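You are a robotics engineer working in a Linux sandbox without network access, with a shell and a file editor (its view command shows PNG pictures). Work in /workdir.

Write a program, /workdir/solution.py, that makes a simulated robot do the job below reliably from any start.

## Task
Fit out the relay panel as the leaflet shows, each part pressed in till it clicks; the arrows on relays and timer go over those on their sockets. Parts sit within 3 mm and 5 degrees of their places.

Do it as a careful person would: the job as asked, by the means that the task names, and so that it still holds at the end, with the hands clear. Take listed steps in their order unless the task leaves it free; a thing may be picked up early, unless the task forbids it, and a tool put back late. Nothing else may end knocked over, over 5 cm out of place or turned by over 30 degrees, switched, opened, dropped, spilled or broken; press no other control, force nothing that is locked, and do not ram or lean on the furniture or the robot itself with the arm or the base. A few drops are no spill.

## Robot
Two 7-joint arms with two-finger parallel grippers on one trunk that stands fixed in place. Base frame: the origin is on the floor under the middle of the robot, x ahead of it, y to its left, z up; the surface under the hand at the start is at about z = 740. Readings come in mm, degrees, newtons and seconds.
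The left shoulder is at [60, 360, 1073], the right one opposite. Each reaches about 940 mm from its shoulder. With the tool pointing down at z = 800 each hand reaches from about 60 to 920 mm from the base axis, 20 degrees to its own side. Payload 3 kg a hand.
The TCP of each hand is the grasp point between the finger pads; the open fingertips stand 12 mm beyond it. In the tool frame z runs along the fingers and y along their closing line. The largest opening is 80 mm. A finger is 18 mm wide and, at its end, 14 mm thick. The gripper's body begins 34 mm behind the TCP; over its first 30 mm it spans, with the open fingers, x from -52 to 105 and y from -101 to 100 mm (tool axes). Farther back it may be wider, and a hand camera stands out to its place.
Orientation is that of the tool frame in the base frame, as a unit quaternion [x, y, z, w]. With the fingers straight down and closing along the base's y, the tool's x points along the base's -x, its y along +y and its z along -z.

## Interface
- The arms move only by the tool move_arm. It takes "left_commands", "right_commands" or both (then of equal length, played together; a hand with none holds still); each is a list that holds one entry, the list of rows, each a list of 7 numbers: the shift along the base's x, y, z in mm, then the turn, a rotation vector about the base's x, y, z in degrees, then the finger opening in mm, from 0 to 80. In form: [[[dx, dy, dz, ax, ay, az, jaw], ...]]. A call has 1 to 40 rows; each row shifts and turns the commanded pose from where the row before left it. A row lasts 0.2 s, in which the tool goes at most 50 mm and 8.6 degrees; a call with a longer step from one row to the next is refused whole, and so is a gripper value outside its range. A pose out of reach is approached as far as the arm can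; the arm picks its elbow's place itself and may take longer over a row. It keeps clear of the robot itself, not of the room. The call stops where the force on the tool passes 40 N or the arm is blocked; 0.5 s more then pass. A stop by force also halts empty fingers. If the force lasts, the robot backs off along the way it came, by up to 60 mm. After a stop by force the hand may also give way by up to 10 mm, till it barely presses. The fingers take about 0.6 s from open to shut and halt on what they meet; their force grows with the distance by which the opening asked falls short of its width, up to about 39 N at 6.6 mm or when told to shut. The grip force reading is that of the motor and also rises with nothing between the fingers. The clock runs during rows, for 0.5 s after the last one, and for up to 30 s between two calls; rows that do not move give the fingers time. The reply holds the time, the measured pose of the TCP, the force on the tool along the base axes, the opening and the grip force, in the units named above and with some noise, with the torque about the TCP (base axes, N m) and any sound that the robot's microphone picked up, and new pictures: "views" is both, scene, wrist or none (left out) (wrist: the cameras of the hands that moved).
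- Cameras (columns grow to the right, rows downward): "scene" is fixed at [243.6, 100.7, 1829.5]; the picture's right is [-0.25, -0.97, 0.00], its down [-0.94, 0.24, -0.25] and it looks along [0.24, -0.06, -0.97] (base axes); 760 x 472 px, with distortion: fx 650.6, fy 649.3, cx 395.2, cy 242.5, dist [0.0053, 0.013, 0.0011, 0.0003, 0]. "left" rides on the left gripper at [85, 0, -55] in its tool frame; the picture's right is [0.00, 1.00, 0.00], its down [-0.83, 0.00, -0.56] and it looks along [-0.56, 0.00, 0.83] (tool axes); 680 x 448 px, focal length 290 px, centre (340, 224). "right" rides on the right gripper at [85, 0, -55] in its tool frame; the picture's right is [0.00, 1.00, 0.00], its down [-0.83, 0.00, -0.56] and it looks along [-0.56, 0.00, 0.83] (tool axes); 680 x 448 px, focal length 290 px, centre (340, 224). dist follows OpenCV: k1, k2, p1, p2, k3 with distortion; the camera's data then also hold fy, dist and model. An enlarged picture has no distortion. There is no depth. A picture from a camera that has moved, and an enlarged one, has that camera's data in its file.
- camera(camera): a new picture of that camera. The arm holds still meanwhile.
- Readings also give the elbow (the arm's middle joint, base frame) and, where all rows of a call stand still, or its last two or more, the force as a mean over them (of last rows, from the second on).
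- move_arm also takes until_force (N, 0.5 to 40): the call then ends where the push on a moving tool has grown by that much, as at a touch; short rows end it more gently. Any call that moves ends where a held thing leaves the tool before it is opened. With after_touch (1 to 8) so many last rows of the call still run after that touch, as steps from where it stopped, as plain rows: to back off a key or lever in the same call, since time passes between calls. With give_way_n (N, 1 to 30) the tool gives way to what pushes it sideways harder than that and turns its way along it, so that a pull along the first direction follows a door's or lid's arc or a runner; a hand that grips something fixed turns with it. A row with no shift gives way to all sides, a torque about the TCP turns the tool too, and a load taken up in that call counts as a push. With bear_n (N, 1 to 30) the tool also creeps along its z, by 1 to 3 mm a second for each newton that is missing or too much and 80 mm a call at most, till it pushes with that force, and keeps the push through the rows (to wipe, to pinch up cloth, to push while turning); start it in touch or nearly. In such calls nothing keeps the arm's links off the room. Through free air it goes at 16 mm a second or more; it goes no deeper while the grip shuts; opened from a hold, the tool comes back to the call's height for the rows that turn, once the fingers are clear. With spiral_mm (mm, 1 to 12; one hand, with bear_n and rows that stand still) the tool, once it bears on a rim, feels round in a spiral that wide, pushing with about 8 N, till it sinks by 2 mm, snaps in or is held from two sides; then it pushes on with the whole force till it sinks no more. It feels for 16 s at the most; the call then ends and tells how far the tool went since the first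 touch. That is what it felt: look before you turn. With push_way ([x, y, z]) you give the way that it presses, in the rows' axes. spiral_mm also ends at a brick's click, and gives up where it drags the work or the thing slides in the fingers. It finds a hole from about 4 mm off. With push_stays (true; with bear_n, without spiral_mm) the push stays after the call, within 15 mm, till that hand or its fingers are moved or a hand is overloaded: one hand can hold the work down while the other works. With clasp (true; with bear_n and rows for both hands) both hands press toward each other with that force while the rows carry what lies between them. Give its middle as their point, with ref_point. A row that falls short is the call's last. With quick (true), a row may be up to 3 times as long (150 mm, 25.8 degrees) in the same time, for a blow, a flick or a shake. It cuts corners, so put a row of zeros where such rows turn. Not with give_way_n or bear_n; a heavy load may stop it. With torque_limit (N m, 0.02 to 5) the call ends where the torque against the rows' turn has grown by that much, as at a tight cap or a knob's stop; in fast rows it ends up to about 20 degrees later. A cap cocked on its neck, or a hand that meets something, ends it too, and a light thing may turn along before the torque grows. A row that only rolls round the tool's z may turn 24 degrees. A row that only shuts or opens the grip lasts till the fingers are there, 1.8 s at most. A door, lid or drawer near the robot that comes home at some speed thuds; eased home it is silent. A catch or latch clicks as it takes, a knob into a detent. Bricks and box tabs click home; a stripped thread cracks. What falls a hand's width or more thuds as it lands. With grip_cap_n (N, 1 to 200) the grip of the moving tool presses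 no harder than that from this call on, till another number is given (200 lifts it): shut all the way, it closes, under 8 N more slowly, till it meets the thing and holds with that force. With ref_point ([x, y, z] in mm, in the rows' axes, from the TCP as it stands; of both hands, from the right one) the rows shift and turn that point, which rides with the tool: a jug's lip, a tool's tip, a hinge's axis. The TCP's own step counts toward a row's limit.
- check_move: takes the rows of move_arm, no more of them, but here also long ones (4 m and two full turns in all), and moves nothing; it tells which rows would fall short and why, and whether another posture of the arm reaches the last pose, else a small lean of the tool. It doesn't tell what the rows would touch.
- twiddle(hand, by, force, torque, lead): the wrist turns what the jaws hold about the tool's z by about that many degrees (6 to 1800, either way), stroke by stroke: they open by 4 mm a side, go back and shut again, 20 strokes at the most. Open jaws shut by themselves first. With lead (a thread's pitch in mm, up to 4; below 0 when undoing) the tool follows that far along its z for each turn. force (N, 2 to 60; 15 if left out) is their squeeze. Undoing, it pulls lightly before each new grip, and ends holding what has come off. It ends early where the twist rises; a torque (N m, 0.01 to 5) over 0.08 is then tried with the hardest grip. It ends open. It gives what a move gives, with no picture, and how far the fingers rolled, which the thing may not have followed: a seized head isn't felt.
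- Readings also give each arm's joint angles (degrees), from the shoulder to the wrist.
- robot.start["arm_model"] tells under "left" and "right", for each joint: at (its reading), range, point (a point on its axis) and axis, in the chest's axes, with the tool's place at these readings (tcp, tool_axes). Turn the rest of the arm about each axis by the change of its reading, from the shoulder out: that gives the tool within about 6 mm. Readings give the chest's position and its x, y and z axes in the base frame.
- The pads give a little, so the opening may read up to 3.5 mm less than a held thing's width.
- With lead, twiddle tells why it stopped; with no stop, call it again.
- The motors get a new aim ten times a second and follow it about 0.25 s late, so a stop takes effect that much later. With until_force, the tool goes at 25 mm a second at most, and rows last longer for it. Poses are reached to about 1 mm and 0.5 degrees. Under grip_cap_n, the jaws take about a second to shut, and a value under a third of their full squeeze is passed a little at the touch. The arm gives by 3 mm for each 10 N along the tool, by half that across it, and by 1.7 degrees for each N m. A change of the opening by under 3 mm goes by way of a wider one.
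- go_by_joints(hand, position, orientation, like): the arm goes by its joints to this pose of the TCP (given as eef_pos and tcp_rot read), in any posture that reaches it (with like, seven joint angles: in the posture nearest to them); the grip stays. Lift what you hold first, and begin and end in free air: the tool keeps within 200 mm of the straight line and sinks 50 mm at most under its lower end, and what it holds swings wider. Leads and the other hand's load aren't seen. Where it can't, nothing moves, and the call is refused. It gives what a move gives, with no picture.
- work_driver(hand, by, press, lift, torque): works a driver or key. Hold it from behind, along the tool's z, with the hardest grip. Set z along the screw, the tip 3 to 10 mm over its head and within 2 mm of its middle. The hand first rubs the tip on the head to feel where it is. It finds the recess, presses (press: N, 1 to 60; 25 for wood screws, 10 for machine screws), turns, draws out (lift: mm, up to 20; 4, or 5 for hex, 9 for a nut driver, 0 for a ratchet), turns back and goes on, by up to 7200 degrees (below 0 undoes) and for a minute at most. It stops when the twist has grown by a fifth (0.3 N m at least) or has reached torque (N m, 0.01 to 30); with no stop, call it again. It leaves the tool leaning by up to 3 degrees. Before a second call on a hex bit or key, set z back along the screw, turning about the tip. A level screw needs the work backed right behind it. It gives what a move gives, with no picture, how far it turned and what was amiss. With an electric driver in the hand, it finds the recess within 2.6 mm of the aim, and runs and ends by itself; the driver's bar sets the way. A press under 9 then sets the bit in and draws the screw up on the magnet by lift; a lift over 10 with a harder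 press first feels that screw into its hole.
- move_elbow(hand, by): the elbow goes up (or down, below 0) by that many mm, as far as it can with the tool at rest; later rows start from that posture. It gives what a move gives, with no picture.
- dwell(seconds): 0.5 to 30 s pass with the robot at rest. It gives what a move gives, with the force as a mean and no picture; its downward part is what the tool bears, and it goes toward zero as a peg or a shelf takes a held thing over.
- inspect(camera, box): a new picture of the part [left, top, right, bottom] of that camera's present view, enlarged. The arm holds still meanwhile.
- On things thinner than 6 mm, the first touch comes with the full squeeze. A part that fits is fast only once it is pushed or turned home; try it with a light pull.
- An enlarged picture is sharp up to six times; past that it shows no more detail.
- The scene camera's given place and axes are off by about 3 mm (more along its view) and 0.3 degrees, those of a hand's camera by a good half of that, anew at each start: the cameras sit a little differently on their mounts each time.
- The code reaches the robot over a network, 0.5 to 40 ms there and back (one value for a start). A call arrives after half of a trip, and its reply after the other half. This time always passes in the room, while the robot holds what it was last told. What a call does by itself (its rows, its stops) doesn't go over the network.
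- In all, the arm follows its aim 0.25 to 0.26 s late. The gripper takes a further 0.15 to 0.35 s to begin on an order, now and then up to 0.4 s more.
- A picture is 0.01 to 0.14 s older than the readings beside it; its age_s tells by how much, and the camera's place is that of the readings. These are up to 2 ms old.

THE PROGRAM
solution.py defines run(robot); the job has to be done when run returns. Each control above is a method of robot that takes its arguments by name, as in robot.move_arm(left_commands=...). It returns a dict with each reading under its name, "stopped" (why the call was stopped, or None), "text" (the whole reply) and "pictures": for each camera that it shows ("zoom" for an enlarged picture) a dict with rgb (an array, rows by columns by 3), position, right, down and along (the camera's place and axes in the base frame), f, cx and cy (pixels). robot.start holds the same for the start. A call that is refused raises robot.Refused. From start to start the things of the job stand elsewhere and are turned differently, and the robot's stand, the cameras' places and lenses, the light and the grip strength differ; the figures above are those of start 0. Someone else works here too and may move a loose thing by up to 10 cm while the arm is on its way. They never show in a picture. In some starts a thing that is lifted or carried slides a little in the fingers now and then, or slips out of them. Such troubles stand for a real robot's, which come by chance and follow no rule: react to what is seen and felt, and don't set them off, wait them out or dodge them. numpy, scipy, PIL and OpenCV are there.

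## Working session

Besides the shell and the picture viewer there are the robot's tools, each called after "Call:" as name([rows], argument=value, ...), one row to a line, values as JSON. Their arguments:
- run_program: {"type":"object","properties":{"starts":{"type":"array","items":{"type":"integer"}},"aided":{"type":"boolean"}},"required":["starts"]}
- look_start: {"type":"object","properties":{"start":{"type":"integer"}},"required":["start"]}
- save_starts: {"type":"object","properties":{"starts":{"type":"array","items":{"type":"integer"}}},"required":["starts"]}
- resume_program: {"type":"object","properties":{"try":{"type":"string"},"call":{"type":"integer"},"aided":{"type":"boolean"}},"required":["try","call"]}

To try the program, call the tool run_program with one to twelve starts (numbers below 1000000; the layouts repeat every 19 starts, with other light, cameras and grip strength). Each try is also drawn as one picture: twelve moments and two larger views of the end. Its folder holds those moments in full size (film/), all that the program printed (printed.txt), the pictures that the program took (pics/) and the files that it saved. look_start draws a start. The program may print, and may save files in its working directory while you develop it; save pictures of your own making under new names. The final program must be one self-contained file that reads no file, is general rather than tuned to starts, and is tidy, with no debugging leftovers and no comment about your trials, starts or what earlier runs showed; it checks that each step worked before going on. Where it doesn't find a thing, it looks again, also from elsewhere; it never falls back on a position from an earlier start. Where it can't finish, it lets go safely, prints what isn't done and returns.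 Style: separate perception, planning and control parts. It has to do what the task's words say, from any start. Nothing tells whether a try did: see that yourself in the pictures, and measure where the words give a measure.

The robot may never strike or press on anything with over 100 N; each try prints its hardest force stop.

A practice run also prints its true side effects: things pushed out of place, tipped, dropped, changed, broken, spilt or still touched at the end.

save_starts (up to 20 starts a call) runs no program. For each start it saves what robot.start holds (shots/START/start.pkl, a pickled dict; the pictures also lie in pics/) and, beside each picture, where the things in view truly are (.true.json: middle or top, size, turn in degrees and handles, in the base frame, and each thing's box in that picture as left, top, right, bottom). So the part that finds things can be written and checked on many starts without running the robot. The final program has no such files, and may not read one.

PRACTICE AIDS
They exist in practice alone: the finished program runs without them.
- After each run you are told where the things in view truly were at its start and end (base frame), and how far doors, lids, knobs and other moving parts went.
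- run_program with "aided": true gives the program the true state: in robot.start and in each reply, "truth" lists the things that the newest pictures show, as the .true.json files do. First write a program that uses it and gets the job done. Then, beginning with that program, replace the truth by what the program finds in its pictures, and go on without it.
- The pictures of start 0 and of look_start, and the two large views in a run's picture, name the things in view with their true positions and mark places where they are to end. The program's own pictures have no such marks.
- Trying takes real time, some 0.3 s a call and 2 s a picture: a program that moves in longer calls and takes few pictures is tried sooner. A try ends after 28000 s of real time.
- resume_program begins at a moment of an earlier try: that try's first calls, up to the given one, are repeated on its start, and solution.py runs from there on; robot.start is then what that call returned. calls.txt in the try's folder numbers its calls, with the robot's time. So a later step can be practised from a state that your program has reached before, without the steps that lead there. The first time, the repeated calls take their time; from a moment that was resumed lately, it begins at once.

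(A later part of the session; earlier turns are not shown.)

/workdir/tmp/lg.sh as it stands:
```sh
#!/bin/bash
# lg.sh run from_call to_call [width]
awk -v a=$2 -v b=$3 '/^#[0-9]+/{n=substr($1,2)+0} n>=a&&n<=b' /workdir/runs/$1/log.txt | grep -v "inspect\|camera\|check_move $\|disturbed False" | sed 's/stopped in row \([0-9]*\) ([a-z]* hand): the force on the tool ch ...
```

```bash
cd /workdir; tmp/lg.sh 022_start74 603 625 200 | grep -v "joints\|check_move" | cut -c1-210; echo; tmp/lg.sh 022_start70 590 640 200 | grep -v "joints\|check_move\|> choose\|refit" | cut -c1-190
```

```text
< choose Move(orange plug@[524.0, -120.4, 753.6]y20.9t0.0 right grasp[0.0, 0.0, 13.0] lean0.0 w15.0 gap8.0  rel8.0 -> [447.6, 102.1, 768.3]y160.9t0.0 orange plug X2 c2.5)  [1.7s]
< in_slot False [524.0, -120.4, 753.6]y20.9t0.0 seat [447.6, 102.1, 768.3]y160.9t0.0 [0.0s]
> pick Move(orange plug@[524.0, -120.4, 753.6]y20.9t0.0 right grasp[0.0, 0.0, 13.0] lean0.0 w15.0 gap8.0  rel8.0 -> [447.6, 102.1, 768.3]y160.9t0.0 orange plug X2 c2.5)
#604 t1185 r n4 d[0.0, 0.0, 33.3] uf0 -> [427.1, 46.5, 853.8] F[0.0, 0.8, -0.1] w31.3 
#605 t1187 r n9 d[32.1, -55.5, -0.0] uf0 -> [459.2, -9.7, 854.2] F[0.4, -0.2, 0.3] w31.3 
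#606 t1190 r n9 d[32.1, -55.5, -0.0] uf0 -> [491.0, -64.8, 854.8] F[-0.3, 0.1, -0.7] w31.3 
#607 t1192 r n9 d[32.1, -55.5, -0.0] uf0 -> [522.9, -119.4, 854.1] F[-0.5, 0.3, 0.5] w31.3 
#608 t1194 r n10 d[0.0, 0.0, -45.4] uf6 -> [523.2, -120.3, 809.7] F[0.5, 0.4, 0.6] w31.3 
< hover S(orange plug@[525.1, -120.2, 753.6]y20.9t0.0 c0.80 e0.87) from [524.0, -120.4, 753.6]y20.9t0.0
#610 t1196 r n2 d[1.4, 0.2, -5.3] uf5 -> [524.2, -120.1, 803.3] F[0.2, -0.1, 0.4] w31.3 
#611 t1197 r n6 d[0.3, -0.0, -21.9] uf5 -> [524.0, -119.3, 781.2] F[0.0, -0.3, 0.6] w31.3 
#612 t1199 r n8 d[0.3, -0.3, -14.9] uf5 -> [525.0, -119.5, 765.5] F[-0.3, -1.0, 0.4] w31.3 
#613 t1201 r n3 d[0.0, 0.0, 0.0] uf0 -> [525.0, -119.5, 765.5] F[0.5, 0.4, 0.4] w14.3 
#614 t1203 r n8 d[0.0, 0.0, 22.0] uf20 -> [523.6, -118.9, 788.1] F[0.1, -0.9, 0.2] w14.3 
#615 t1206 r n11 d[-16.4, 47.2, 40.0] uf0 -> [508.4, -71.7, 828.2] F[-0.5, 0.2, 0.2] w14.3 
#616 t1209 r n11 d[-16.4, 47.2, 40.0] uf0 -> [492.3, -24.9, 868.9] F[0.0, 0.4, 0.2] w14.3 
#617 t1212 r n13 d[-22.1, 63.7, -0.0] uf0 -> [470.4, 37.9, 868.2] F[0.4, 0.7, -0.2] w14.3 
#618 t1215 r n13 d[-22.1, 63.7, -0.0] uf0 -> [448.7, 100.9, 869.0] F[0.1, -0.1, -0.3] w0.0 
#619 t1216 r n10 d[0.0, 0.0, -46.0] uf6 -> [448.9, 101.2, 867.6] F[-0.7, 0.7, -1.1] w0.0 stopped in row 2 (right hand): the held thing left the tool; the commanded pose is now the meas heard: thud, th
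PRINT orange plug X2: the hand met something on its way down
> empty_hand
#620 t1217 r n3 d[0.0, 0.0, 0.0] uf0 -> [448.9, 101.0, 867.6] F[-0.7, -0.1, 0.0] w0.0 
PRINT The orange plug is out of the fingers.
#621 t1218 r n1 d[0.0, 0.0, 2.4] uf10 -> [448.8, 101.1, 869.7] F[0.8, -0.2, 1.0] w0.0 
> look_round [448.9, 101.0, 867.6]
#622 t1219 r n3 d[0.0, 0.0, 0.0] uf0 -> [448.8, 101.2, 869.7] F[-0.2, 0.3, -0.4] w79.8 
#624 t1222 r n9 d[-33.6, 27.3, 38.3] uf0 -> [414.7, 128.6, 908.8] F[-0.2, 0.7, 0.3] w79.8 
#625 t1224 r n9 d[-33.6, 27.3, 38.3] uf0 -> [381.4, 155.8, 947.0] F[0.3, -0.2, -0.1] w79.8 

#590 t896 l n10 d[0.0, -0.0, -46.0] uf6 -> [727.0, 18.1, 824.2] F[0.2, -0.2, -0.3] w14.5 
< fit_in_hand S(orange plug@[728.4, 18.7, 810.2]y11.4t0.1 c0.81 e0.91) from [726.8, 17.9, 810.6]y11.4t0.1 [0.2s]
< choose_for_held Move(orange plug@[728.4, 18.7, 810.2]y11.4t0.1 left grasp[-1.3, -0.4, 14.1] lean0.0 w15.0 gap0.0  rel8.0 -> [728.0, 18.4, 768.3]y11.0t0.0 orange plug X2 c1.5)  [1.5s]
> press_in
#594 t898 l n2 d[-0.9, -0.9, -4.7] uf4 -> [726.2, 17.0, 818.9] F[0.1, 0.1, -0.7] w14.5 
#595 t900 l n6 d[0.2, 0.2, -20.9] uf4 -> [725.4, 17.3, 798.8] F[-0.4, 0.4, 0.2] w14.5 
< fit_in_hand S(orange plug@[734.4, 19.7, 780.4]y11.0t2.7 c0.36 e0.73) from [726.9, 18.3, 784.7]y11.0t0.2 [1.4s]
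#598 t902 l n7 d[-6.1, -0.7, 1.5] uf4 -> [719.8, 16.6, 799.8] F[-0.2, -0.1, -0.6] w14.5 
#599 t908 l n25 d[0.0, 0.0, -19.2] uf17 -> [720.9, 16.0, 789.4] F[-0.2, 0.1, 1.0] w14.5 STOP25
#600 t911 l n14 d[0.0, 0.0, -11.1] uf23 -> [721.3, 16.0, 789.1] F[-4.5, 2.9, 19.0] w14.5 
#601 t913 l n4 d[0.0, 0.0, -2.4] uf13 -> [722.4, 15.9, 789.1] F[-5.9, 3.8, 24.4] w14.5 
< press_in False  [18.8s]
#602 t914 l n1 d[1.5, -0.1, 13.2] uf0 -> [722.2, 16.3, 789.3] F[1.5, -0.4, 2.3] w14.5 
#603 t916 l n8 d[0.0, 0.0, 22.0] uf20 -> [721.2, 16.4, 811.3] F[-0.1, 1.1, -0.9] w14.5 
#604 t917 l n5 d[0.0, 0.0, 33.9] uf0 -> [721.0, 17.4, 844.8] F[-0.4, -0.7, -0.6] w14.5 
#605 t918 l n1 d[-1.9, 0.5, -0.0] uf6 -> [719.0, 18.1, 844.7] F[-0.3, -0.8, 0.3] w14.5 
#606 t920 l n4 d[0.3, -0.5, -15.9] uf6 -> [719.0, 16.3, 829.6] F[0.2, 0.0, 0.8] w14.5 
< fit_in_hand S(orange plug@[719.6, 16.9, 815.7]y11.0t3.2 c0.80 e0.92) from [726.7, 18.2, 811.2]y11.0t0.3 [0.1s]
< choose_for_held Move(orange plug@[719.6, 16.9, 815.7]y11.0t3.2 left grasp[-1.7, -0.4, 14.1] lean0.9 w15.0 gap0.0  rel8.0 -> [728.0, 18.4, 768.3]y11.0t0.0 orange plug X2 c1.6)  [1.8s]
#610 t922 l n4 d[0.0, 0.0, 11.9] uf0 -> [718.8, 16.3, 842.0] F[0.7, 0.4, -0.5] w14.5 
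#611 t923 l n4 d[6.6, 1.2, -0.7] uf0 -> [726.3, 17.7, 841.5] F[0.2, -0.4, 0.3] w14.5 
#612 t924 l n4 d[0.0, 0.0, -16.0] uf6 -> [726.2, 18.0, 825.2] F[-0.6, 0.2, -1.0] w14.5 
< fit_in_hand S(orange plug@[727.7, 18.5, 811.4]y10.6t0.1 c0.82 e0.91) from [727.9, 18.5, 811.3]y10.6t0.1 [0.1s]
< choose_for_held Move(orange plug@[727.7, 18.5, 811.4]y10.6t0.1 left grasp[-1.5, -0.4, 14.0] lean0.9 w15.0 gap0.0  rel8.0 -> [728.2, 18.5, 768.3]y11.0t0.0 orange plug X2 c1.6)  [0.9s]
> press_in
#616 t926 l n2 d[0.5, 0.0, -5.4] uf4 -> [726.1, 18.0, 818.7] F[-0.3, 0.5, -0.6] w14.5 
#617 t928 l n6 d[0.2, -0.1, -20.8] uf4 -> [726.2, 18.2, 797.7] F[-0.3, 0.8, -0.2] w14.5 
< fit_in_hand S(orange plug@[744.5, 22.1, 774.7]y11.1t6.2 c0.41 e0.63) from [727.7, 19.0, 784.0]y11.1t0.1 [2.2s]
< press_in False  [7.7s]
#620 t931 l n8 d[0.0, 0.0, 22.0] uf20 -> [726.7, 17.9, 820.8] F[0.7, -0.8, -0.2] w14.5 
#621 t933 l n5 d[0.0, 0.0, 30.3] uf0 -> [726.9, 18.5, 850.5] F[-0.1, -0.4, -0.2] w14.5 
#622 t934 l n5 d[-14.0, -2.7, 0.8] uf0 -> [712.1, 15.2, 850.8] F[-0.1, 0.0, -0.8] w14.5 
#623 t936 l n4 d[0.0, 0.0, -16.0] uf6 -> [712.1, 15.3, 836.0] F[-0.3, 0.1, -1.4] w14.5 
< fit_in_hand S(orange plug@[712.0, 15.9, 822.2]y10.8t6.3 c0.84 e0.94) from [727.5, 18.7, 811.2]y10.7t0.2 [0.1s]
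< choose_for_held Move(orange plug@[712.0, 15.9, 822.2]y10.8t6.3 left grasp[-1.6, -0.4, 14.1] lean0.8 w15.0 gap0.0  rel8.0 -> [728.0, 18.8, 768.3]y11.0t0.0 orange plug X2 c1.5)  [1.4s]
#627 t938 l n5 d[0.0, 0.0, 35.9] uf0 -> [712.9, 16.0, 873.5] F[-0.8, -0.2, -0.5] w14.5 
#628 t940 l n5 d[14.1, 2.8, -1.1] uf0 -> [726.6, 18.0, 870.8] F[-0.7, 0.9, -0.5] w14.5 
#629 t942 l n10 d[0.0, 0.0, -46.0] uf6 -> [726.8, 18.3, 824.1] F[0.4, -0.2, -0.3] w14.5 
< fit_in_hand S(orange plug@[728.0, 18.9, 810.2]y10.8t0.2 c0.82 e0.93) from [728.2, 18.9, 810.1]y10.8t0.2 [0.2s]
< choose_for_held Move(orange plug@[728.0, 18.9, 810.2]y10.8t0.2 left grasp[-1.4, -0.4, 13.9] lean0.8 w15.0 gap0.0  rel8.0 -> [727.9, 18.7, 768.3]y11.0t0.0 orange plug X2 c1.5)  [1.8s]
> press_in
#633 t944 l n2 d[0.0, -0.1, -5.1] uf4 -> [726.9, 19.1, 818.4] F[-0.6, -0.3, 0.0] w14.5 
#634 t946 l n6 d[-0.1, -0.3, -20.7] uf4 -> [726.0, 17.9, 797.9] F[0.7, 0.3, -0.1] w14.5 
< fit_in_hand S(orange plug@[744.7, 23.3, 774.3]y10.8t6.4 c0.39 e0.63) from [727.5, 18.4, 784.1]y10.8t0.2 [2.2s]
< press_in False  [7.2s]
#637 t950 l n8 d[0.0, 0.0, 22.0] uf20 -> [726.7, 17.7, 820.1] F[0.4, 0.2, -0.6] w14.5 
PRINT orange plug X2: the orange plug does not click in
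> empty_hand
#638 t951 l n3 d[0.0, 0.0, 0.0] uf0 -> [726.6, 17.8, 819.8] F[-0.8, 0.7, 0.1] w14.5 
#639 t954 l n12 d[0.0, 0.0, 12.0] uf5 -> [727.3, 17.4, 833.1] F[-0.5, -0.5, 0.1] w14.5 
< choose_for_held Move(orange plug@[744.7, 23.3, 774.3]y10.8t6.4 left grasp[-16.6, -2.0, 25.7] lean5.4 w15.0 gap0.0  rel8.0 -> [771.0, 162.0, 754.3]y0.0t0.0 None c0.2)  [5.5s]
```

```bash
cd /workdir; ls; wc -l src/*.py; cat build.py
```

```text
__pycache__
build.py
dev.py
devlib.py
pics
runs
shots
solution.py
src
start0
tmp
    17 src/p0_head.py
    80 src/p1_geometry.py
   160 src/p2a_shapes.py
   233 src/p2b_things.py
   129 src/p3a_view.py
   155 src/p3b_search.py
   120 src/p3c_edges.py
   106 src/p3d_find.py
   128 src/p3e_world.py
   132 src/p4a_reach.py
   129 src/p4b_room.py
   218 src/p4c_moves.py
    47 src/p4d_choice.py
   146 src/p5_control.py
   424 src/p6_job.py
  2224 total
import glob,sys,pickle,base64
parts=[open(f).read().rstrip('\n') for f in sorted(glob.glob('/workdir/src/p*.py'))]
s='\n\n\n'.join(parts)+'\n'
a=sys.argv+[0,0,0,0,0]
if 'dev' in sys.argv:
    s+=f'\nINJECT, SEED = {a[2]}, {a[3]}\n'+open('/workdir/tmp/hook.py').read()
    if a[4]:
        f=open(f'/workdir/runs/{a[4]}/states.pkl','rb'); S=[]
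        while True:
            try: S.append(pickle.load(f))
            except Exception: break
        print([(k,st['n']) for k,st in S if abs(st['n']-int(a[5]))<60])
        st=[st for k,st in S if st['n']<=int(a[5])][-1]; print('state of call',st['n'])
        s+=f'\nimport base64\nST = pickle.loads(base64.b64decode({base64.b64encode(pickle.dumps(st))!r}))\n'+'''
def _prepare(job):
    K = {k.name: k for kinds, _ in INVENTORY for k in kinds}; w = job.world
    w.table = ST['table']; w.things = [Thing(K[k], p) for k, p in ST['things']]
    w.seated = {sl: w.things[ST['seated'][sl.name]] for sl in SLOTS if sl.name in ST['seated']}
    job.reaches['right'].wall = w.table[:, 1].min()
    for h, arm in job.arms.items():
        arm.mount, arm.tone, arm.camera_offsets = ST['mounts'][h], ST['tones'][h], [ST['offsets'][h]] * 30
        arm.jaw = arm.width
        if gap_between(arm.pose, arm.rest)[0] > 20: job.arm = arm
    job.find_everything()
def _do(job):
    job.prepare()
    for slot in SLOTS:
        if slot not in job.world.seated: job.fill(slot)
Job.prepare, Job.do = _prepare, _do
'''
open('/workdir/solution.py','w').write(s); compile(s,'solution.py','exec'); print(len(s.splitlines()),'lines')
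```

```bash
cd /workdir; cat src/p0_head.py src/p1_geometry.py src/p2a_shapes.py src/p2b_things.py
```

```text
"""Fits out the relay panel: fuses, cover, relays, timer and plugs, in the leaflet's order.

Lengths are in mm, angles in degrees, forces in newtons. A pose is a 4 x 4 matrix.
The parts of this file: geometry, models of the things, perception, planning, control, the job.
"""
import contextlib
import functools
import itertools
from dataclasses import dataclass, field

import cv2
import numpy as np
from scipy.spatial.transform import Rotation


class Trouble(Exception):
    """A step did not work out."""
# ======================================================================================
# Geometry
# ======================================================================================

X, Y, Z = np.eye(3)


def shift(x=0.0, y=0.0, z=0.0):
    pose = np.eye(4)
    pose[:3, 3] = x, y, z
    return pose


def turn(axis, degrees=1.0):
    """The pose turned by the rotation vector axis * degrees."""
    pose = np.eye(4)
    pose[:3, :3] = Rotation.from_rotvec(np.multiply(axis, degrees), degrees=True).as_matrix()
    return pose


def inverse(pose):
    return np.linalg.inv(pose)


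def carry(pose, points):
    return np.asarray(points) @ pose[:3, :3].T + pose[:3, 3]


def unit(vectors):
    return vectors / (np.linalg.norm(vectors, axis=-1, keepdims=True) + 1e-12)


def dot(a, b):
    return np.sum(a * b, axis=-1)


def angle_between(a, b):
    return np.degrees(np.arccos(np.clip(dot(unit(a), unit(b)), -1, 1)))


def wrap(degrees):
    return (degrees + 180.0) % 360.0 - 180.0


def heading(vector):
    return np.degrees(np.arctan2(vector[1], vector[0]))


def step_between(a, b):
    """Shift and rotation vector, in base axes, that take pose a to pose b."""
    rotation = Rotation.from_matrix(b[:3, :3] @ a[:3, :3].T)
    return np.r_[b[:3, 3] - a[:3, 3], rotation.as_rotvec(degrees=True)]


def stepped(pose, step):
    """The pose shifted, and turned about its own origin, by a step in base axes."""
    result = turn(step[3:]) @ pose
    result[:3, 3] = pose[:3, 3] + step[:3]
    return result


def gap_between(a, b):
    """Distance and angle between two poses."""
    step = step_between(a, b)
    return np.linalg.norm(step[:3]), np.linalg.norm(step[3:])


def placed(pose, position):
    return shift(*(position - pose[:3, 3])) @ pose


def levelled(pose):
    """The pose turned the least way that makes one of its axes vertical."""
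    k = np.argmax(np.abs(pose[2, :3]))
    up = pose[:3, k] * np.sign(pose[2, k])
    return stepped(pose, np.r_[0, 0, 0, unit(np.cross(up, Z)) * angle_between(up, Z)])


def grid(*ranges):
    return np.stack(np.meshgrid(*ranges, indexing="ij"), -1).reshape(-1, len(ranges))
# ======================================================================================
# Models: solids, their edges and their colours
# ======================================================================================

LABELS = UNKNOWN, MAT, WOOD, BROWN, DARK, GREY, WHITE, RED, ORANGE, AMBER, BLUE, GREEN, SMOKY = range(13)


def paint(scores, other=-0.4):
    """How much each colour label speaks for or against a surface."""
    scores = {UNKNOWN: 0.0, MAT: -1.0, WOOD: -1.0, **scores}
    return np.array([scores.get(label, other) for label in LABELS], np.float32)


def rectangle(half_x, half_y, radius=0.0):
    """Outline, anticlockwise, with rounded corners."""
    arc = np.radians([0, 30, 60, 90] if radius else [45])
    signs = [(1, 1), (-1, 1), (-1, -1), (1, -1)]
    return np.array([[sx * (half_x - radius) + radius * np.cos(a + k * np.pi / 2),
                      sy * (half_y - radius) + radius * np.sin(a + k * np.pi / 2)]
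                     for k, (sx, sy) in enumerate(signs) for a in arc])


def circle(radius, sides=24):
    angles = np.arange(sides) * 2 * np.pi / sides
    return radius * np.c_[np.cos(angles), np.sin(angles)] / np.cos(np.pi / sides) ** 0.5


def keyed(half_x, half_y, chamfer):
    """Outline of a plug's nose or header: a rectangle with its two front corners cut off."""
    side = [[half_x - chamfer, -half_y], [half_x, chamfer - half_y], [half_x, half_y]]
    return np.r_[side, np.multiply(side[::-1], [-1, 1])]


class Prism:
    """A convex outline drawn out along the z of its frame; of no height, it is a printed mark."""

    def __init__(self, outline, heights, frame=np.eye(4), colour=None):
        self.outline, self.heights, self.frame, self.colour = outline, heights, frame, colour
        count = len(outline)
        following = np.roll(np.arange(count), -1)
        bottom, top = (carry(frame, np.c_[outline, np.full(count, z)]) for z in heights)
        up = np.tile(frame[:3, 2], (count, 1))
        sides = unit(np.cross(top[following] - top, up))
        self.solid = heights[1] > heights[0]
        self.corners = np.r_[bottom, top]
        self.middle = self.corners.mean(axis=0)
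        self.radius = np.linalg.norm(self.corners - self.middle, axis=1).max()
        self.normals = np.r_[sides, up[:1], -up[:1]]
        self.offsets = np.sum(self.normals * np.r_[top, top[:1], bottom[:1]], axis=1)
        # An edge is its start, its end, and the normals of the faces to its left and right.
        self.edges = np.stack([top, top[following], up, sides if self.solid else up], 1)
        if self.solid:
            self.edges = np.r_[self.edges,
                               np.stack([bottom, bottom[following], sides, -up], 1),
                               np.stack([bottom, top, np.roll(sides, 1, 0), sides], 1)]

    def holds(self, points, margin=0.0):
        return np.all(points @ self.normals.T < self.offsets + margin, axis=-1)

    def patches(self, spacing):
        """Points spread over the surface, each with its normal scaled by the area it stands for."""
        def spread(low, high, least=1):
            count = max(least, round((high - low) / spacing))
            return low + (np.arange(count) + 0.5) * (high - low) / count

        low, high = self.heights
        cap = grid(*map(spread, self.outline.min(axis=0), self.outline.max(axis=0)))
        cap = cap[self.holds(carry(self.frame, np.c_[cap, np.full(len(cap), high)]), 0.01)]
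        area = cv2.contourArea(self.outline.astype(np.float32)) / len(cap) * self.frame[:3, 2]
        points, normals = [np.c_[cap, np.full(len(cap), high)]], [np.tile(area, (len(cap), 1))]
        if self.solid:
            ring = np.r_[self.outline, self.outline[:1]]
            way = np.r_[0, np.cumsum(np.linalg.norm(np.diff(ring, axis=0), axis=1))]
            along, z = grid(spread(0, way[-1], 8), spread(low, high)).T
            points += [np.c_[cap, np.full(len(cap), low)],
                       np.c_[np.interp(along, way, ring[:, 0]), np.interp(along, way, ring[:, 1]), z]]
            normals += [-normals[0],
                        self.normals[np.searchsorted(way, along) - 1] * way[-1] * (high - low) / len(z)]
        return carry(self.frame, np.concatenate(points)), np.concatenate(normals)


def block(x, y, z, colour=None):
    """A box from its ranges along the three axes."""
    return Prism(rectangle(np.ptp(x) / 2, np.ptp(y) / 2), z, shift(np.mean(x), np.mean(y)), colour)


def centred(half_x, half_y, z, x=0.0, y=0.0, colour=None):
    return Prism(rectangle(half_x, half_y), z, shift(x, y), colour)


def mark(outline, frame, colour=None):
    return Prism(outline, (0.0, 0.0), frame, colour)


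class Coat:
    """The coloured patches of the outside of some prisms."""

    def __init__(self, prisms, spacing):
        points, normals, colours = [], [], []
        for prism in prisms:
            if prism.colour is not None:
                spots, areas = prism.patches(spacing)
                covers = [p for p in prisms if p is not prism and p.colour is not None
                          and (prism.solid and (p.solid or p.heights == (0.0, 0.0)))]
                bare = ~np.any([p.holds(spots + 0.05 * unit(areas), 0.0 if p.solid else 0.1)
                                for p in covers] + [np.zeros(len(spots))], axis=0)
                points.append(spots[bare])
                normals.append(areas[bare])
                colours.append(np.tile(prism.colour, (bare.sum(), 1)))
        self.points, self.normals, self.colours = (
            np.concatenate(values).astype(np.float32) for values in (points, normals, colours))


class Shape:
    """The edges of some prisms, sampled for fitting to pictures."""

    def __init__(self, prisms, spacing):
        self.solids = [prism for prism in prisms if prism.solid]
        edges = np.concatenate([prism.edges for prism in prisms])
        spans = edges[:, 1] - edges[:, 0]
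        lengths = np.linalg.norm(spans, axis=1)
        counts = np.maximum(1, np.round(lengths / spacing)).astype(int)
        self.edge = np.repeat(np.arange(len(edges)), counts)
        fraction = np.concatenate([(np.arange(n) + 0.5) / n for n in counts])
        self.points = edges[self.edge, 0] + fraction[:, None] * spans[self.edge]
        self.tangents = unit(spans)[self.edge]
        self.weights = (lengths / counts / spacing)[self.edge]
        self.left, self.right = edges[self.edge, 2], edges[self.edge, 3]
        fold = np.sum(self.left * self.right, axis=1)
        self.sharp = (fold < 0.75) | (fold > 0.9999)

    def seen_from(self, eye):
        """Which samples show as edges to an eye at this point of the shape's frame."""
        rays = unit(eye - self.points)
        left, right = np.sum(rays * self.left, axis=1), np.sum(rays * self.right, axis=1)
        outline = (left > 0) != (right > 0)
        shown = outline | (self.sharp & (np.minimum(left, right) > 0.15))
        shown[shown] = ~hidden(self.solids, self.points[shown], eye)
        return shown


def passage(solid, origins, directions):
    """Where rays enter and leave a convex solid, as multiples of their directions."""
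    slope = solid.normals @ directions.T + 1e-9
    crossing = (solid.offsets[:, None] - solid.normals @ origins.T) / slope
    return (np.where(slope < 0, crossing, -np.inf).max(axis=0),
            np.where(slope > 0, crossing, np.inf).min(axis=0))


def hidden(solids, points, eye):
    """Which points have a solid between them and the eye."""
    result = np.zeros(len(points), bool)
    rays, distances = unit(points - eye), np.linalg.norm(points - eye, axis=1)
    for solid in solids:
        toward = solid.middle - eye
        near = np.flatnonzero(toward @ toward - (rays @ toward) ** 2 < solid.radius ** 2)
        if len(near):
            enter, leave = passage(solid, eye[None], rays[near])
            result[near] |= np.minimum(leave, distances[near]) - np.maximum(enter, 0) > 0.8
    return result
# ======================================================================================
# Models: the things of the job and the gripper
# ======================================================================================

TABLE = 740.0

PALE = paint({WHITE: 1, GREY: 0.6, SMOKY: 0, DARK: -0.7})
BLACK = paint({DARK: 1, GREY: 0.2, SMOKY: 0, BROWN: 0.2})
METAL = paint({WHITE: 0.7, GREY: 0.7, SMOKY: 0, DARK: 0, BROWN: 0, WOOD: -0.4, MAT: -0.6})
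SMOKE = paint({SMOKY: 1, GREY: 0.7, WHITE: 0.3, DARK: 0.3, BROWN: 0.1, WOOD: -0.6, MAT: -0.7})
PRINT = paint({WHITE: 1, GREY: 0.8, WOOD: -0.3}, other=0.3)
TIMBER = paint({WOOD: 1}, other=0.0)
BRASS = paint({AMBER: 1, ORANGE: 1, BROWN: 0.5, WOOD: 0.3, RED: 0.1})
RED_BAND = paint({RED: 4, ORANGE: 0, MAT: -2, WOOD: -2}, other=-1.5)
AMBER_CASE = paint({AMBER: 1, ORANGE: 0.4, BROWN: 0.3, WOOD: -0.5, DARK: -0.2, GREY: -0.2})
BLUE_CASE = paint({BLUE: 1})
GREEN_CASE = paint({GREEN: 1})
ORANGE_CASE = paint({ORANGE: 1, AMBER: 0.1, RED: 0.1})

ALONG_X, FACING_FRONT = turn(Y, 90), turn(X, 90)
UPRIGHT = np.eye(4)
HALF_TURNS = [UPRIGHT, turn(Z, 180)]
QUARTER_TURNS = [turn(Z, 90 * k) for k in range(4)]
ANY_FACE_DOWN = [UPRIGHT] + [turn(X, 90) @ quarter for quarter in QUARTER_TURNS] + [turn(X, 180)]


@dataclass
class Hold:
    """A way for the fingers to take a part."""

    across: np.ndarray  # the line along which they close
    width: float
    spots: list  # where the pads may bear, the best first
    setbacks: tuple  # how far behind such a spot the TCP may be, the best first
    cost: float = 0.0


@dataclass(eq=False)
class Kind:
    """What is known of a sort of thing. Arrows and screws face the -y of its frame."""

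    name: str
    prisms: list  # as it looks
    key: np.ndarray  # the colour to look for
    grain: float  # spacing of its coloured patches
    bulk: list = None  # the room that it takes
    rests: list = field(default_factory=lambda: [UPRIGHT])
    lookalikes: list = field(default_factory=lambda: [UPRIGHT])  # turns that keep its outline
    symmetries: list = field(default_factory=lambda: [UPRIGHT])  # turns that change nothing
    holds: list = ()
    entry: float = 0.0  # the way from its first touch to its seat
    flat: bool = False  # other things may lie on it
    yaws: range = range(0, 360, 15)  # the turns to try in a search

    def __post_init__(self):
        self.bulk = self.bulk or [prism for prism in self.prisms if prism.solid]
        self.corners = np.concatenate([solid.corners for solid in self.bulk])
        self.radius = np.linalg.norm(self.corners, axis=1).max()
        self.skin = np.concatenate([self.corners] + [solid.patches(self.grain)[0] for solid in self.bulk])
        self.coat = Coat(self.prisms, self.grain)
        self.shape = Shape(self.prisms, np.clip(self.grain / 4, 1.5, 6.0))
        self.liked = (self.coat.colours > 0).any(axis=0)

    def height_at_rest(self, pose):
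        """How far its origin lies above its lowest point."""
        return -np.min(self.corners @ pose[2, :3])


@dataclass(eq=False)
class Thing:
    kind: Kind
    pose: np.ndarray

    @property
    def position(self):
        return self.pose[:3, 3]

    def top_at(self, places):
        """The height of its upper surface over some places; minus infinity beside it."""
        back = inverse(self.pose)
        origins = carry(back, np.c_[places[:, :2], np.zeros(len(places))])
        tops = np.full(len(places), -np.inf)
        for solid in self.kind.bulk:
            offsets = origins - solid.middle
            near = np.flatnonzero(np.sum(offsets ** 2, axis=1) - (offsets @ back[:3, 2]) ** 2 < solid.radius ** 2)
            enter, leave = passage(solid, origins[near], back[None, :3, 2])
            tops[near] = np.maximum(tops[near], np.where(enter < leave, leave, -np.inf))
        return tops


def arrow(z):
    return mark(np.array([[0, -16.3], [4.1, -11], [-4.1, -11]]), shift(z=z), PALE)


def make_fuse():
    pieces = [(7.05, (-25.4, -14.6), METAL), (6.85, (-14.6, -3.1), PALE), (6.85, (-3.1, 3.1), RED_BAND),
              (6.85, (3.1, 14.6), PALE), (7.05, (14.6, 25.4), METAL)]
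    along = [(x, 0, 0) for x in (0, 4, -4, 10, -10, 15, -15, 20, -20)]
    across = [(0, y, 0) for y in (0, 3, -3, 6, -6)]
    return Kind("fuse", [Prism(circle(r), x, ALONG_X, colour) for r, x, colour in pieces], RED_BAND, 4.0,
                bulk=[Prism(circle(7.1, 12), (-25.5, 25.5), ALONG_X)], symmetries=HALF_TURNS,
                holds=[Hold(Y, 13.7, along, (6.5, 8.5, 10.0)), Hold(X, 51.0, across, (6.5, 10.0))],
                entry=7.0)


def make_cover():
    prisms = [centred(36.9, 51.9, (-25.4, 8.7), colour=SMOKE),
              Prism(rectangle(6.8, 21.9, 2), (8.7, 25.5), colour=3 * BLACK)]
    return Kind("fuse cover", prisms, SMOKE, 12.0, lookalikes=QUARTER_TURNS[:2], symmetries=HALF_TURNS,
                holds=[Hold(X, 13.6, [(0, y, 17) for y in (0, 8, -8)], (5.0, 7.0, 9.0))], entry=6.5)


def make_plug_in(name, colour, foot, top, extras):
    """A relay or the timer: a square case on a black base with eight pins."""
    base = foot + 13.4
    case = [Prism(rectangle(16.9, 16.9, 2), (base + 5.2, top), colour=colour),
            Prism(rectangle(16.8, 16.8, 2), (base, base + 5.2), colour=BLACK)]
    bulk = [centred(17, 17, (base, top)), Prism(circle(10, 8), (foot, base))]
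    spots = [(0, 0, top - depth) for depth in (14, 20, 28)]
    holds = [Hold(axis, 34.0, spots, (4.0, 10.0)) for axis in (X, Y)]
    holds += [Hold(axis, 34.0, spots[1:], (16.0, 20.0), 6.0) for axis in (X, Y)]
    holds.append(Hold(Z, -2 * foot, [(0, 0, 0)], (2.0, 6.0), 6.0))
    return Kind(name, case + [arrow(top)] + extras, colour, 7.0, bulk + [e for e in extras if e.solid],
                ANY_FACE_DOWN, QUARTER_TURNS + [shift(z=base + top) @ turn(X, 180)], holds=holds, entry=13.5)


def make_plug(name, colour, poles):
    half = 3.8 * poles + 0.85
    places = 7.6 * (np.arange(poles) - (poles - 1) / 2)
    prisms = [centred(half, 7.45, (-5.4, 14.5), colour=colour),
              Prism(keyed(half - 1.8, 4.5, 3.5), (-14.3, -5.4), colour=colour)]
    hole = paint({DARK: 1, GREY: 1, SMOKY: 1, WHITE: 0.3, MAT: 0, WOOD: 0}, other=0.0)
    prisms += [mark(rectangle(2.5, 3, 1), shift(x, 1.5, 14.5), hole) for x in places]
    prisms += [mark(circle(2.4, 12), shift(x, -7.45, 5) @ FACING_FRONT, hole) for x in places]
    turns = [turn(Y, 90 * k) @ half_turn for k in range(4) for half_turn in HALF_TURNS]
    return Kind(name, prisms, colour, 4.5, rests=ANY_FACE_DOWN, lookalikes=turns, entry=9.5,
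                holds=[Hold(Y, 15.0, [(0, 0, 6)], (7.0, 9.0, 11.0)),
                       Hold(X, 2 * half, [(0, 0, 6), (0, 0, 2)], (7.0, 9.0, 11.0)),
                       Hold(X, 2 * half, [(0, 0, 3.5)], (14.0, 15.5), 8.0),
                       Hold(Z, 28.8, [(0, 0, 0), (7, 0, 0), (-7, 0, 0)], (7.0, 10.0), 7.0)])


FUSE, COVER = make_fuse(), make_cover()
RELAY = make_plug_in("relay", AMBER_CASE, -31.4, 31.5,
                     [mark(rectangle(12.2, 7.1), shift(0, 3.9, 31.5), PALE)])
TIMER = make_plug_in("timer", BLUE_CASE, -33.7, 29.5,
                     [mark(circle(11.5), shift(0, 3, 29.5), PALE),
                      Prism(circle(6.5), (29.5, 33.6), shift(0, 3), BLACK)])
GREEN_PLUG = make_plug("green plug", GREEN_CASE, 4)
ORANGE_PLUG = make_plug("orange plug", ORANGE_CASE, 3)


@dataclass(eq=False)
class Slot:
    """Where a part belongs, in the panel's frame."""

    name: str
    kind: Kind
    seat: np.ndarray


LEAFLET_STEPS = [
    [Slot(f"{row} fuse", FUSE, shift(-96, y, 33)) for row, y in [("middle", 0), ("back", 33), ("front", -33)]],
    [Slot("fuse cover", COVER, shift(-96, 0, 39.3))],
    [Slot(f"relay {name}", RELAY, shift(x, y, 47))
     for name, x, y in [("K1", -10, 34), ("K2", 54, 34), ("K3", -10, -34)]],
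    [Slot("timer", TIMER, shift(54, -34, 49.3))],
    [Slot("green plug X1", GREEN_PLUG, shift(116, 30, 28.3)),
     Slot("orange plug X2", ORANGE_PLUG, shift(116, -30, 28.3))]]
SLOTS = [slot for step in LEAFLET_STEPS for slot in step]


def make_panel():
    plate = 6.6
    solids = [Prism(rectangle(145, 75, 3), (0, plate), colour=PALE),
              centred(37.7, 52.7, (plate, 12.6), -96, 0, BLACK),
              centred(33.5, 48.4, (12.6, 18.3), -96, 0, BLACK)]
    details, room = [], []
    for y, side in itertools.product((-33, 0, 33), (-1, 1)):
        details += [centred(4.6, 1.1, (18.3, 36.4), -96 + 20 * side, y + cheek) for cheek in (-9.1, 9.1)]
        details.append(centred(1.1, 4.7, (18.3, 34.6), -96 + 27.6 * side, y))
        room.append(centred(6.8, 10.2, (18.3, 38), -96 + 22 * side, y, BRASS))
    for x, y in itertools.product((-10, 54), (-34, 34)):
        colour, middle = PALE if x > 0 > y else BLACK, shift(x, y)
        solids += [centred(22.8, 28, (plate, 13.9), x, y, colour),
                   Prism(circle(16), (13.9, 27.6), middle, colour)]
        details += [mark(circle(1.8, 8), middle @ turn(Z, 22.5 + 45 * k) @ shift(8.8, 0, 27.6))
                    for k in range(8)]
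        details += [mark(rectangle(4, 4.2), middle @ shift(dx, dy, 15.9))
                    for dx in (-16.5, -5.5, 5.5, 16.5) for dy in (-22.6, 22.6)]
        room += [centred(22.8, 5.5, (13.9, 20), x, y + dy, METAL) for dy in (-22.6, 22.6)]
    for y, half, colour in [(30, 16.9, 3 * GREEN_CASE), (-30, 13.1, 3 * ORANGE_CASE)]:
        solids += [centred(half + 5.7, 8.3, (plate, 11.6), 116, y, colour),
                   Prism(keyed(half, 7.2, 4.4), (11.6, 21.6), shift(116, y), colour)]
        details.append(mark(keyed(half - 1.7, 5.5, 3.6), shift(116, y, 21.6)))
    wires = paint({RED: 1, ORANGE: 1, AMBER: 1, BROWN: 1, DARK: 1})
    room += [centred(8, 56, (plate, 12), x, 0, wires) for x in (-46, 22, 88)]
    return Kind("panel", solids + details, METAL, 12.0, solids + room, lookalikes=HALF_TURNS, flat=True)


def make_board(name, holders):
    return Kind(name, [centred(100, 115, (0, 10), colour=TIMBER)] + holders, TIMBER, 14.0,
                lookalikes=QUARTER_TURNS, flat=True)


PANEL = make_panel()
BOARDS = [
    make_board("fuse board", [centred(4.1, 10.3, (10, 20), x, y) for x in (32, 72) for y in (57, -5, -67)]),
    make_board("relay board",
               [Prism(circle(16.5), (10, 24), shift(x, y)) for x, y in [(-62, 60), (-62, -10), (-62, -78), (8, 50)]]
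               + [Prism(rectangle(half, 8.5), (10, 19.5), shift(30, y) @ turn(Z, yaw))
                  for half, y, yaw in [(18.3, -15.5, -9), (14.5, -75.3, 15)]])]
LEAFLET = Kind("leaflet", [Prism(np.array([[-96.5, 0], [96.5, 0], [96.5, 265]]), (-210, 210),
                                 turn(Z, 90) @ turn(X, 90), PRINT)], PRINT, 22.0, yaws=range(-160, -10, 10))


FINGERTIP = 12.0  # beyond the TCP


def finger_blocks(opening, closed=None):
    """Pad, shank and root of both fingers in the tool's frame, and the room they close through."""
    outer, inner = opening / 2, (opening if closed is None else closed) / 2
    return [block((-half, half), sorted([side * (inner + near), side * (outer + far)]), z)
            for side in (1, -1)
            for half, near, far, z in [(9, 0, 14, (-8, FINGERTIP)), (10, 7, 20, (-15, -8)),
                                       (11, 10, 26, (-36, -15))]]


GRIPPER_BODY = [
    centred(19, 101, (-60, -35)), centred(28, 60, (-105, -35)), centred(26, 101, (-105, -60)),
    block((-52.5, -27), (-16, 16), (-84, -47.5)),
    Prism(np.array([[28, -100], [88, -86], [108, -72], [91, -51.5], [28, -80]]), (-15, 15), turn(X, 90)),
    Prism(circle(85, 12), (-140, -112)), Prism(circle(55, 12), (-270, -140))]
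```

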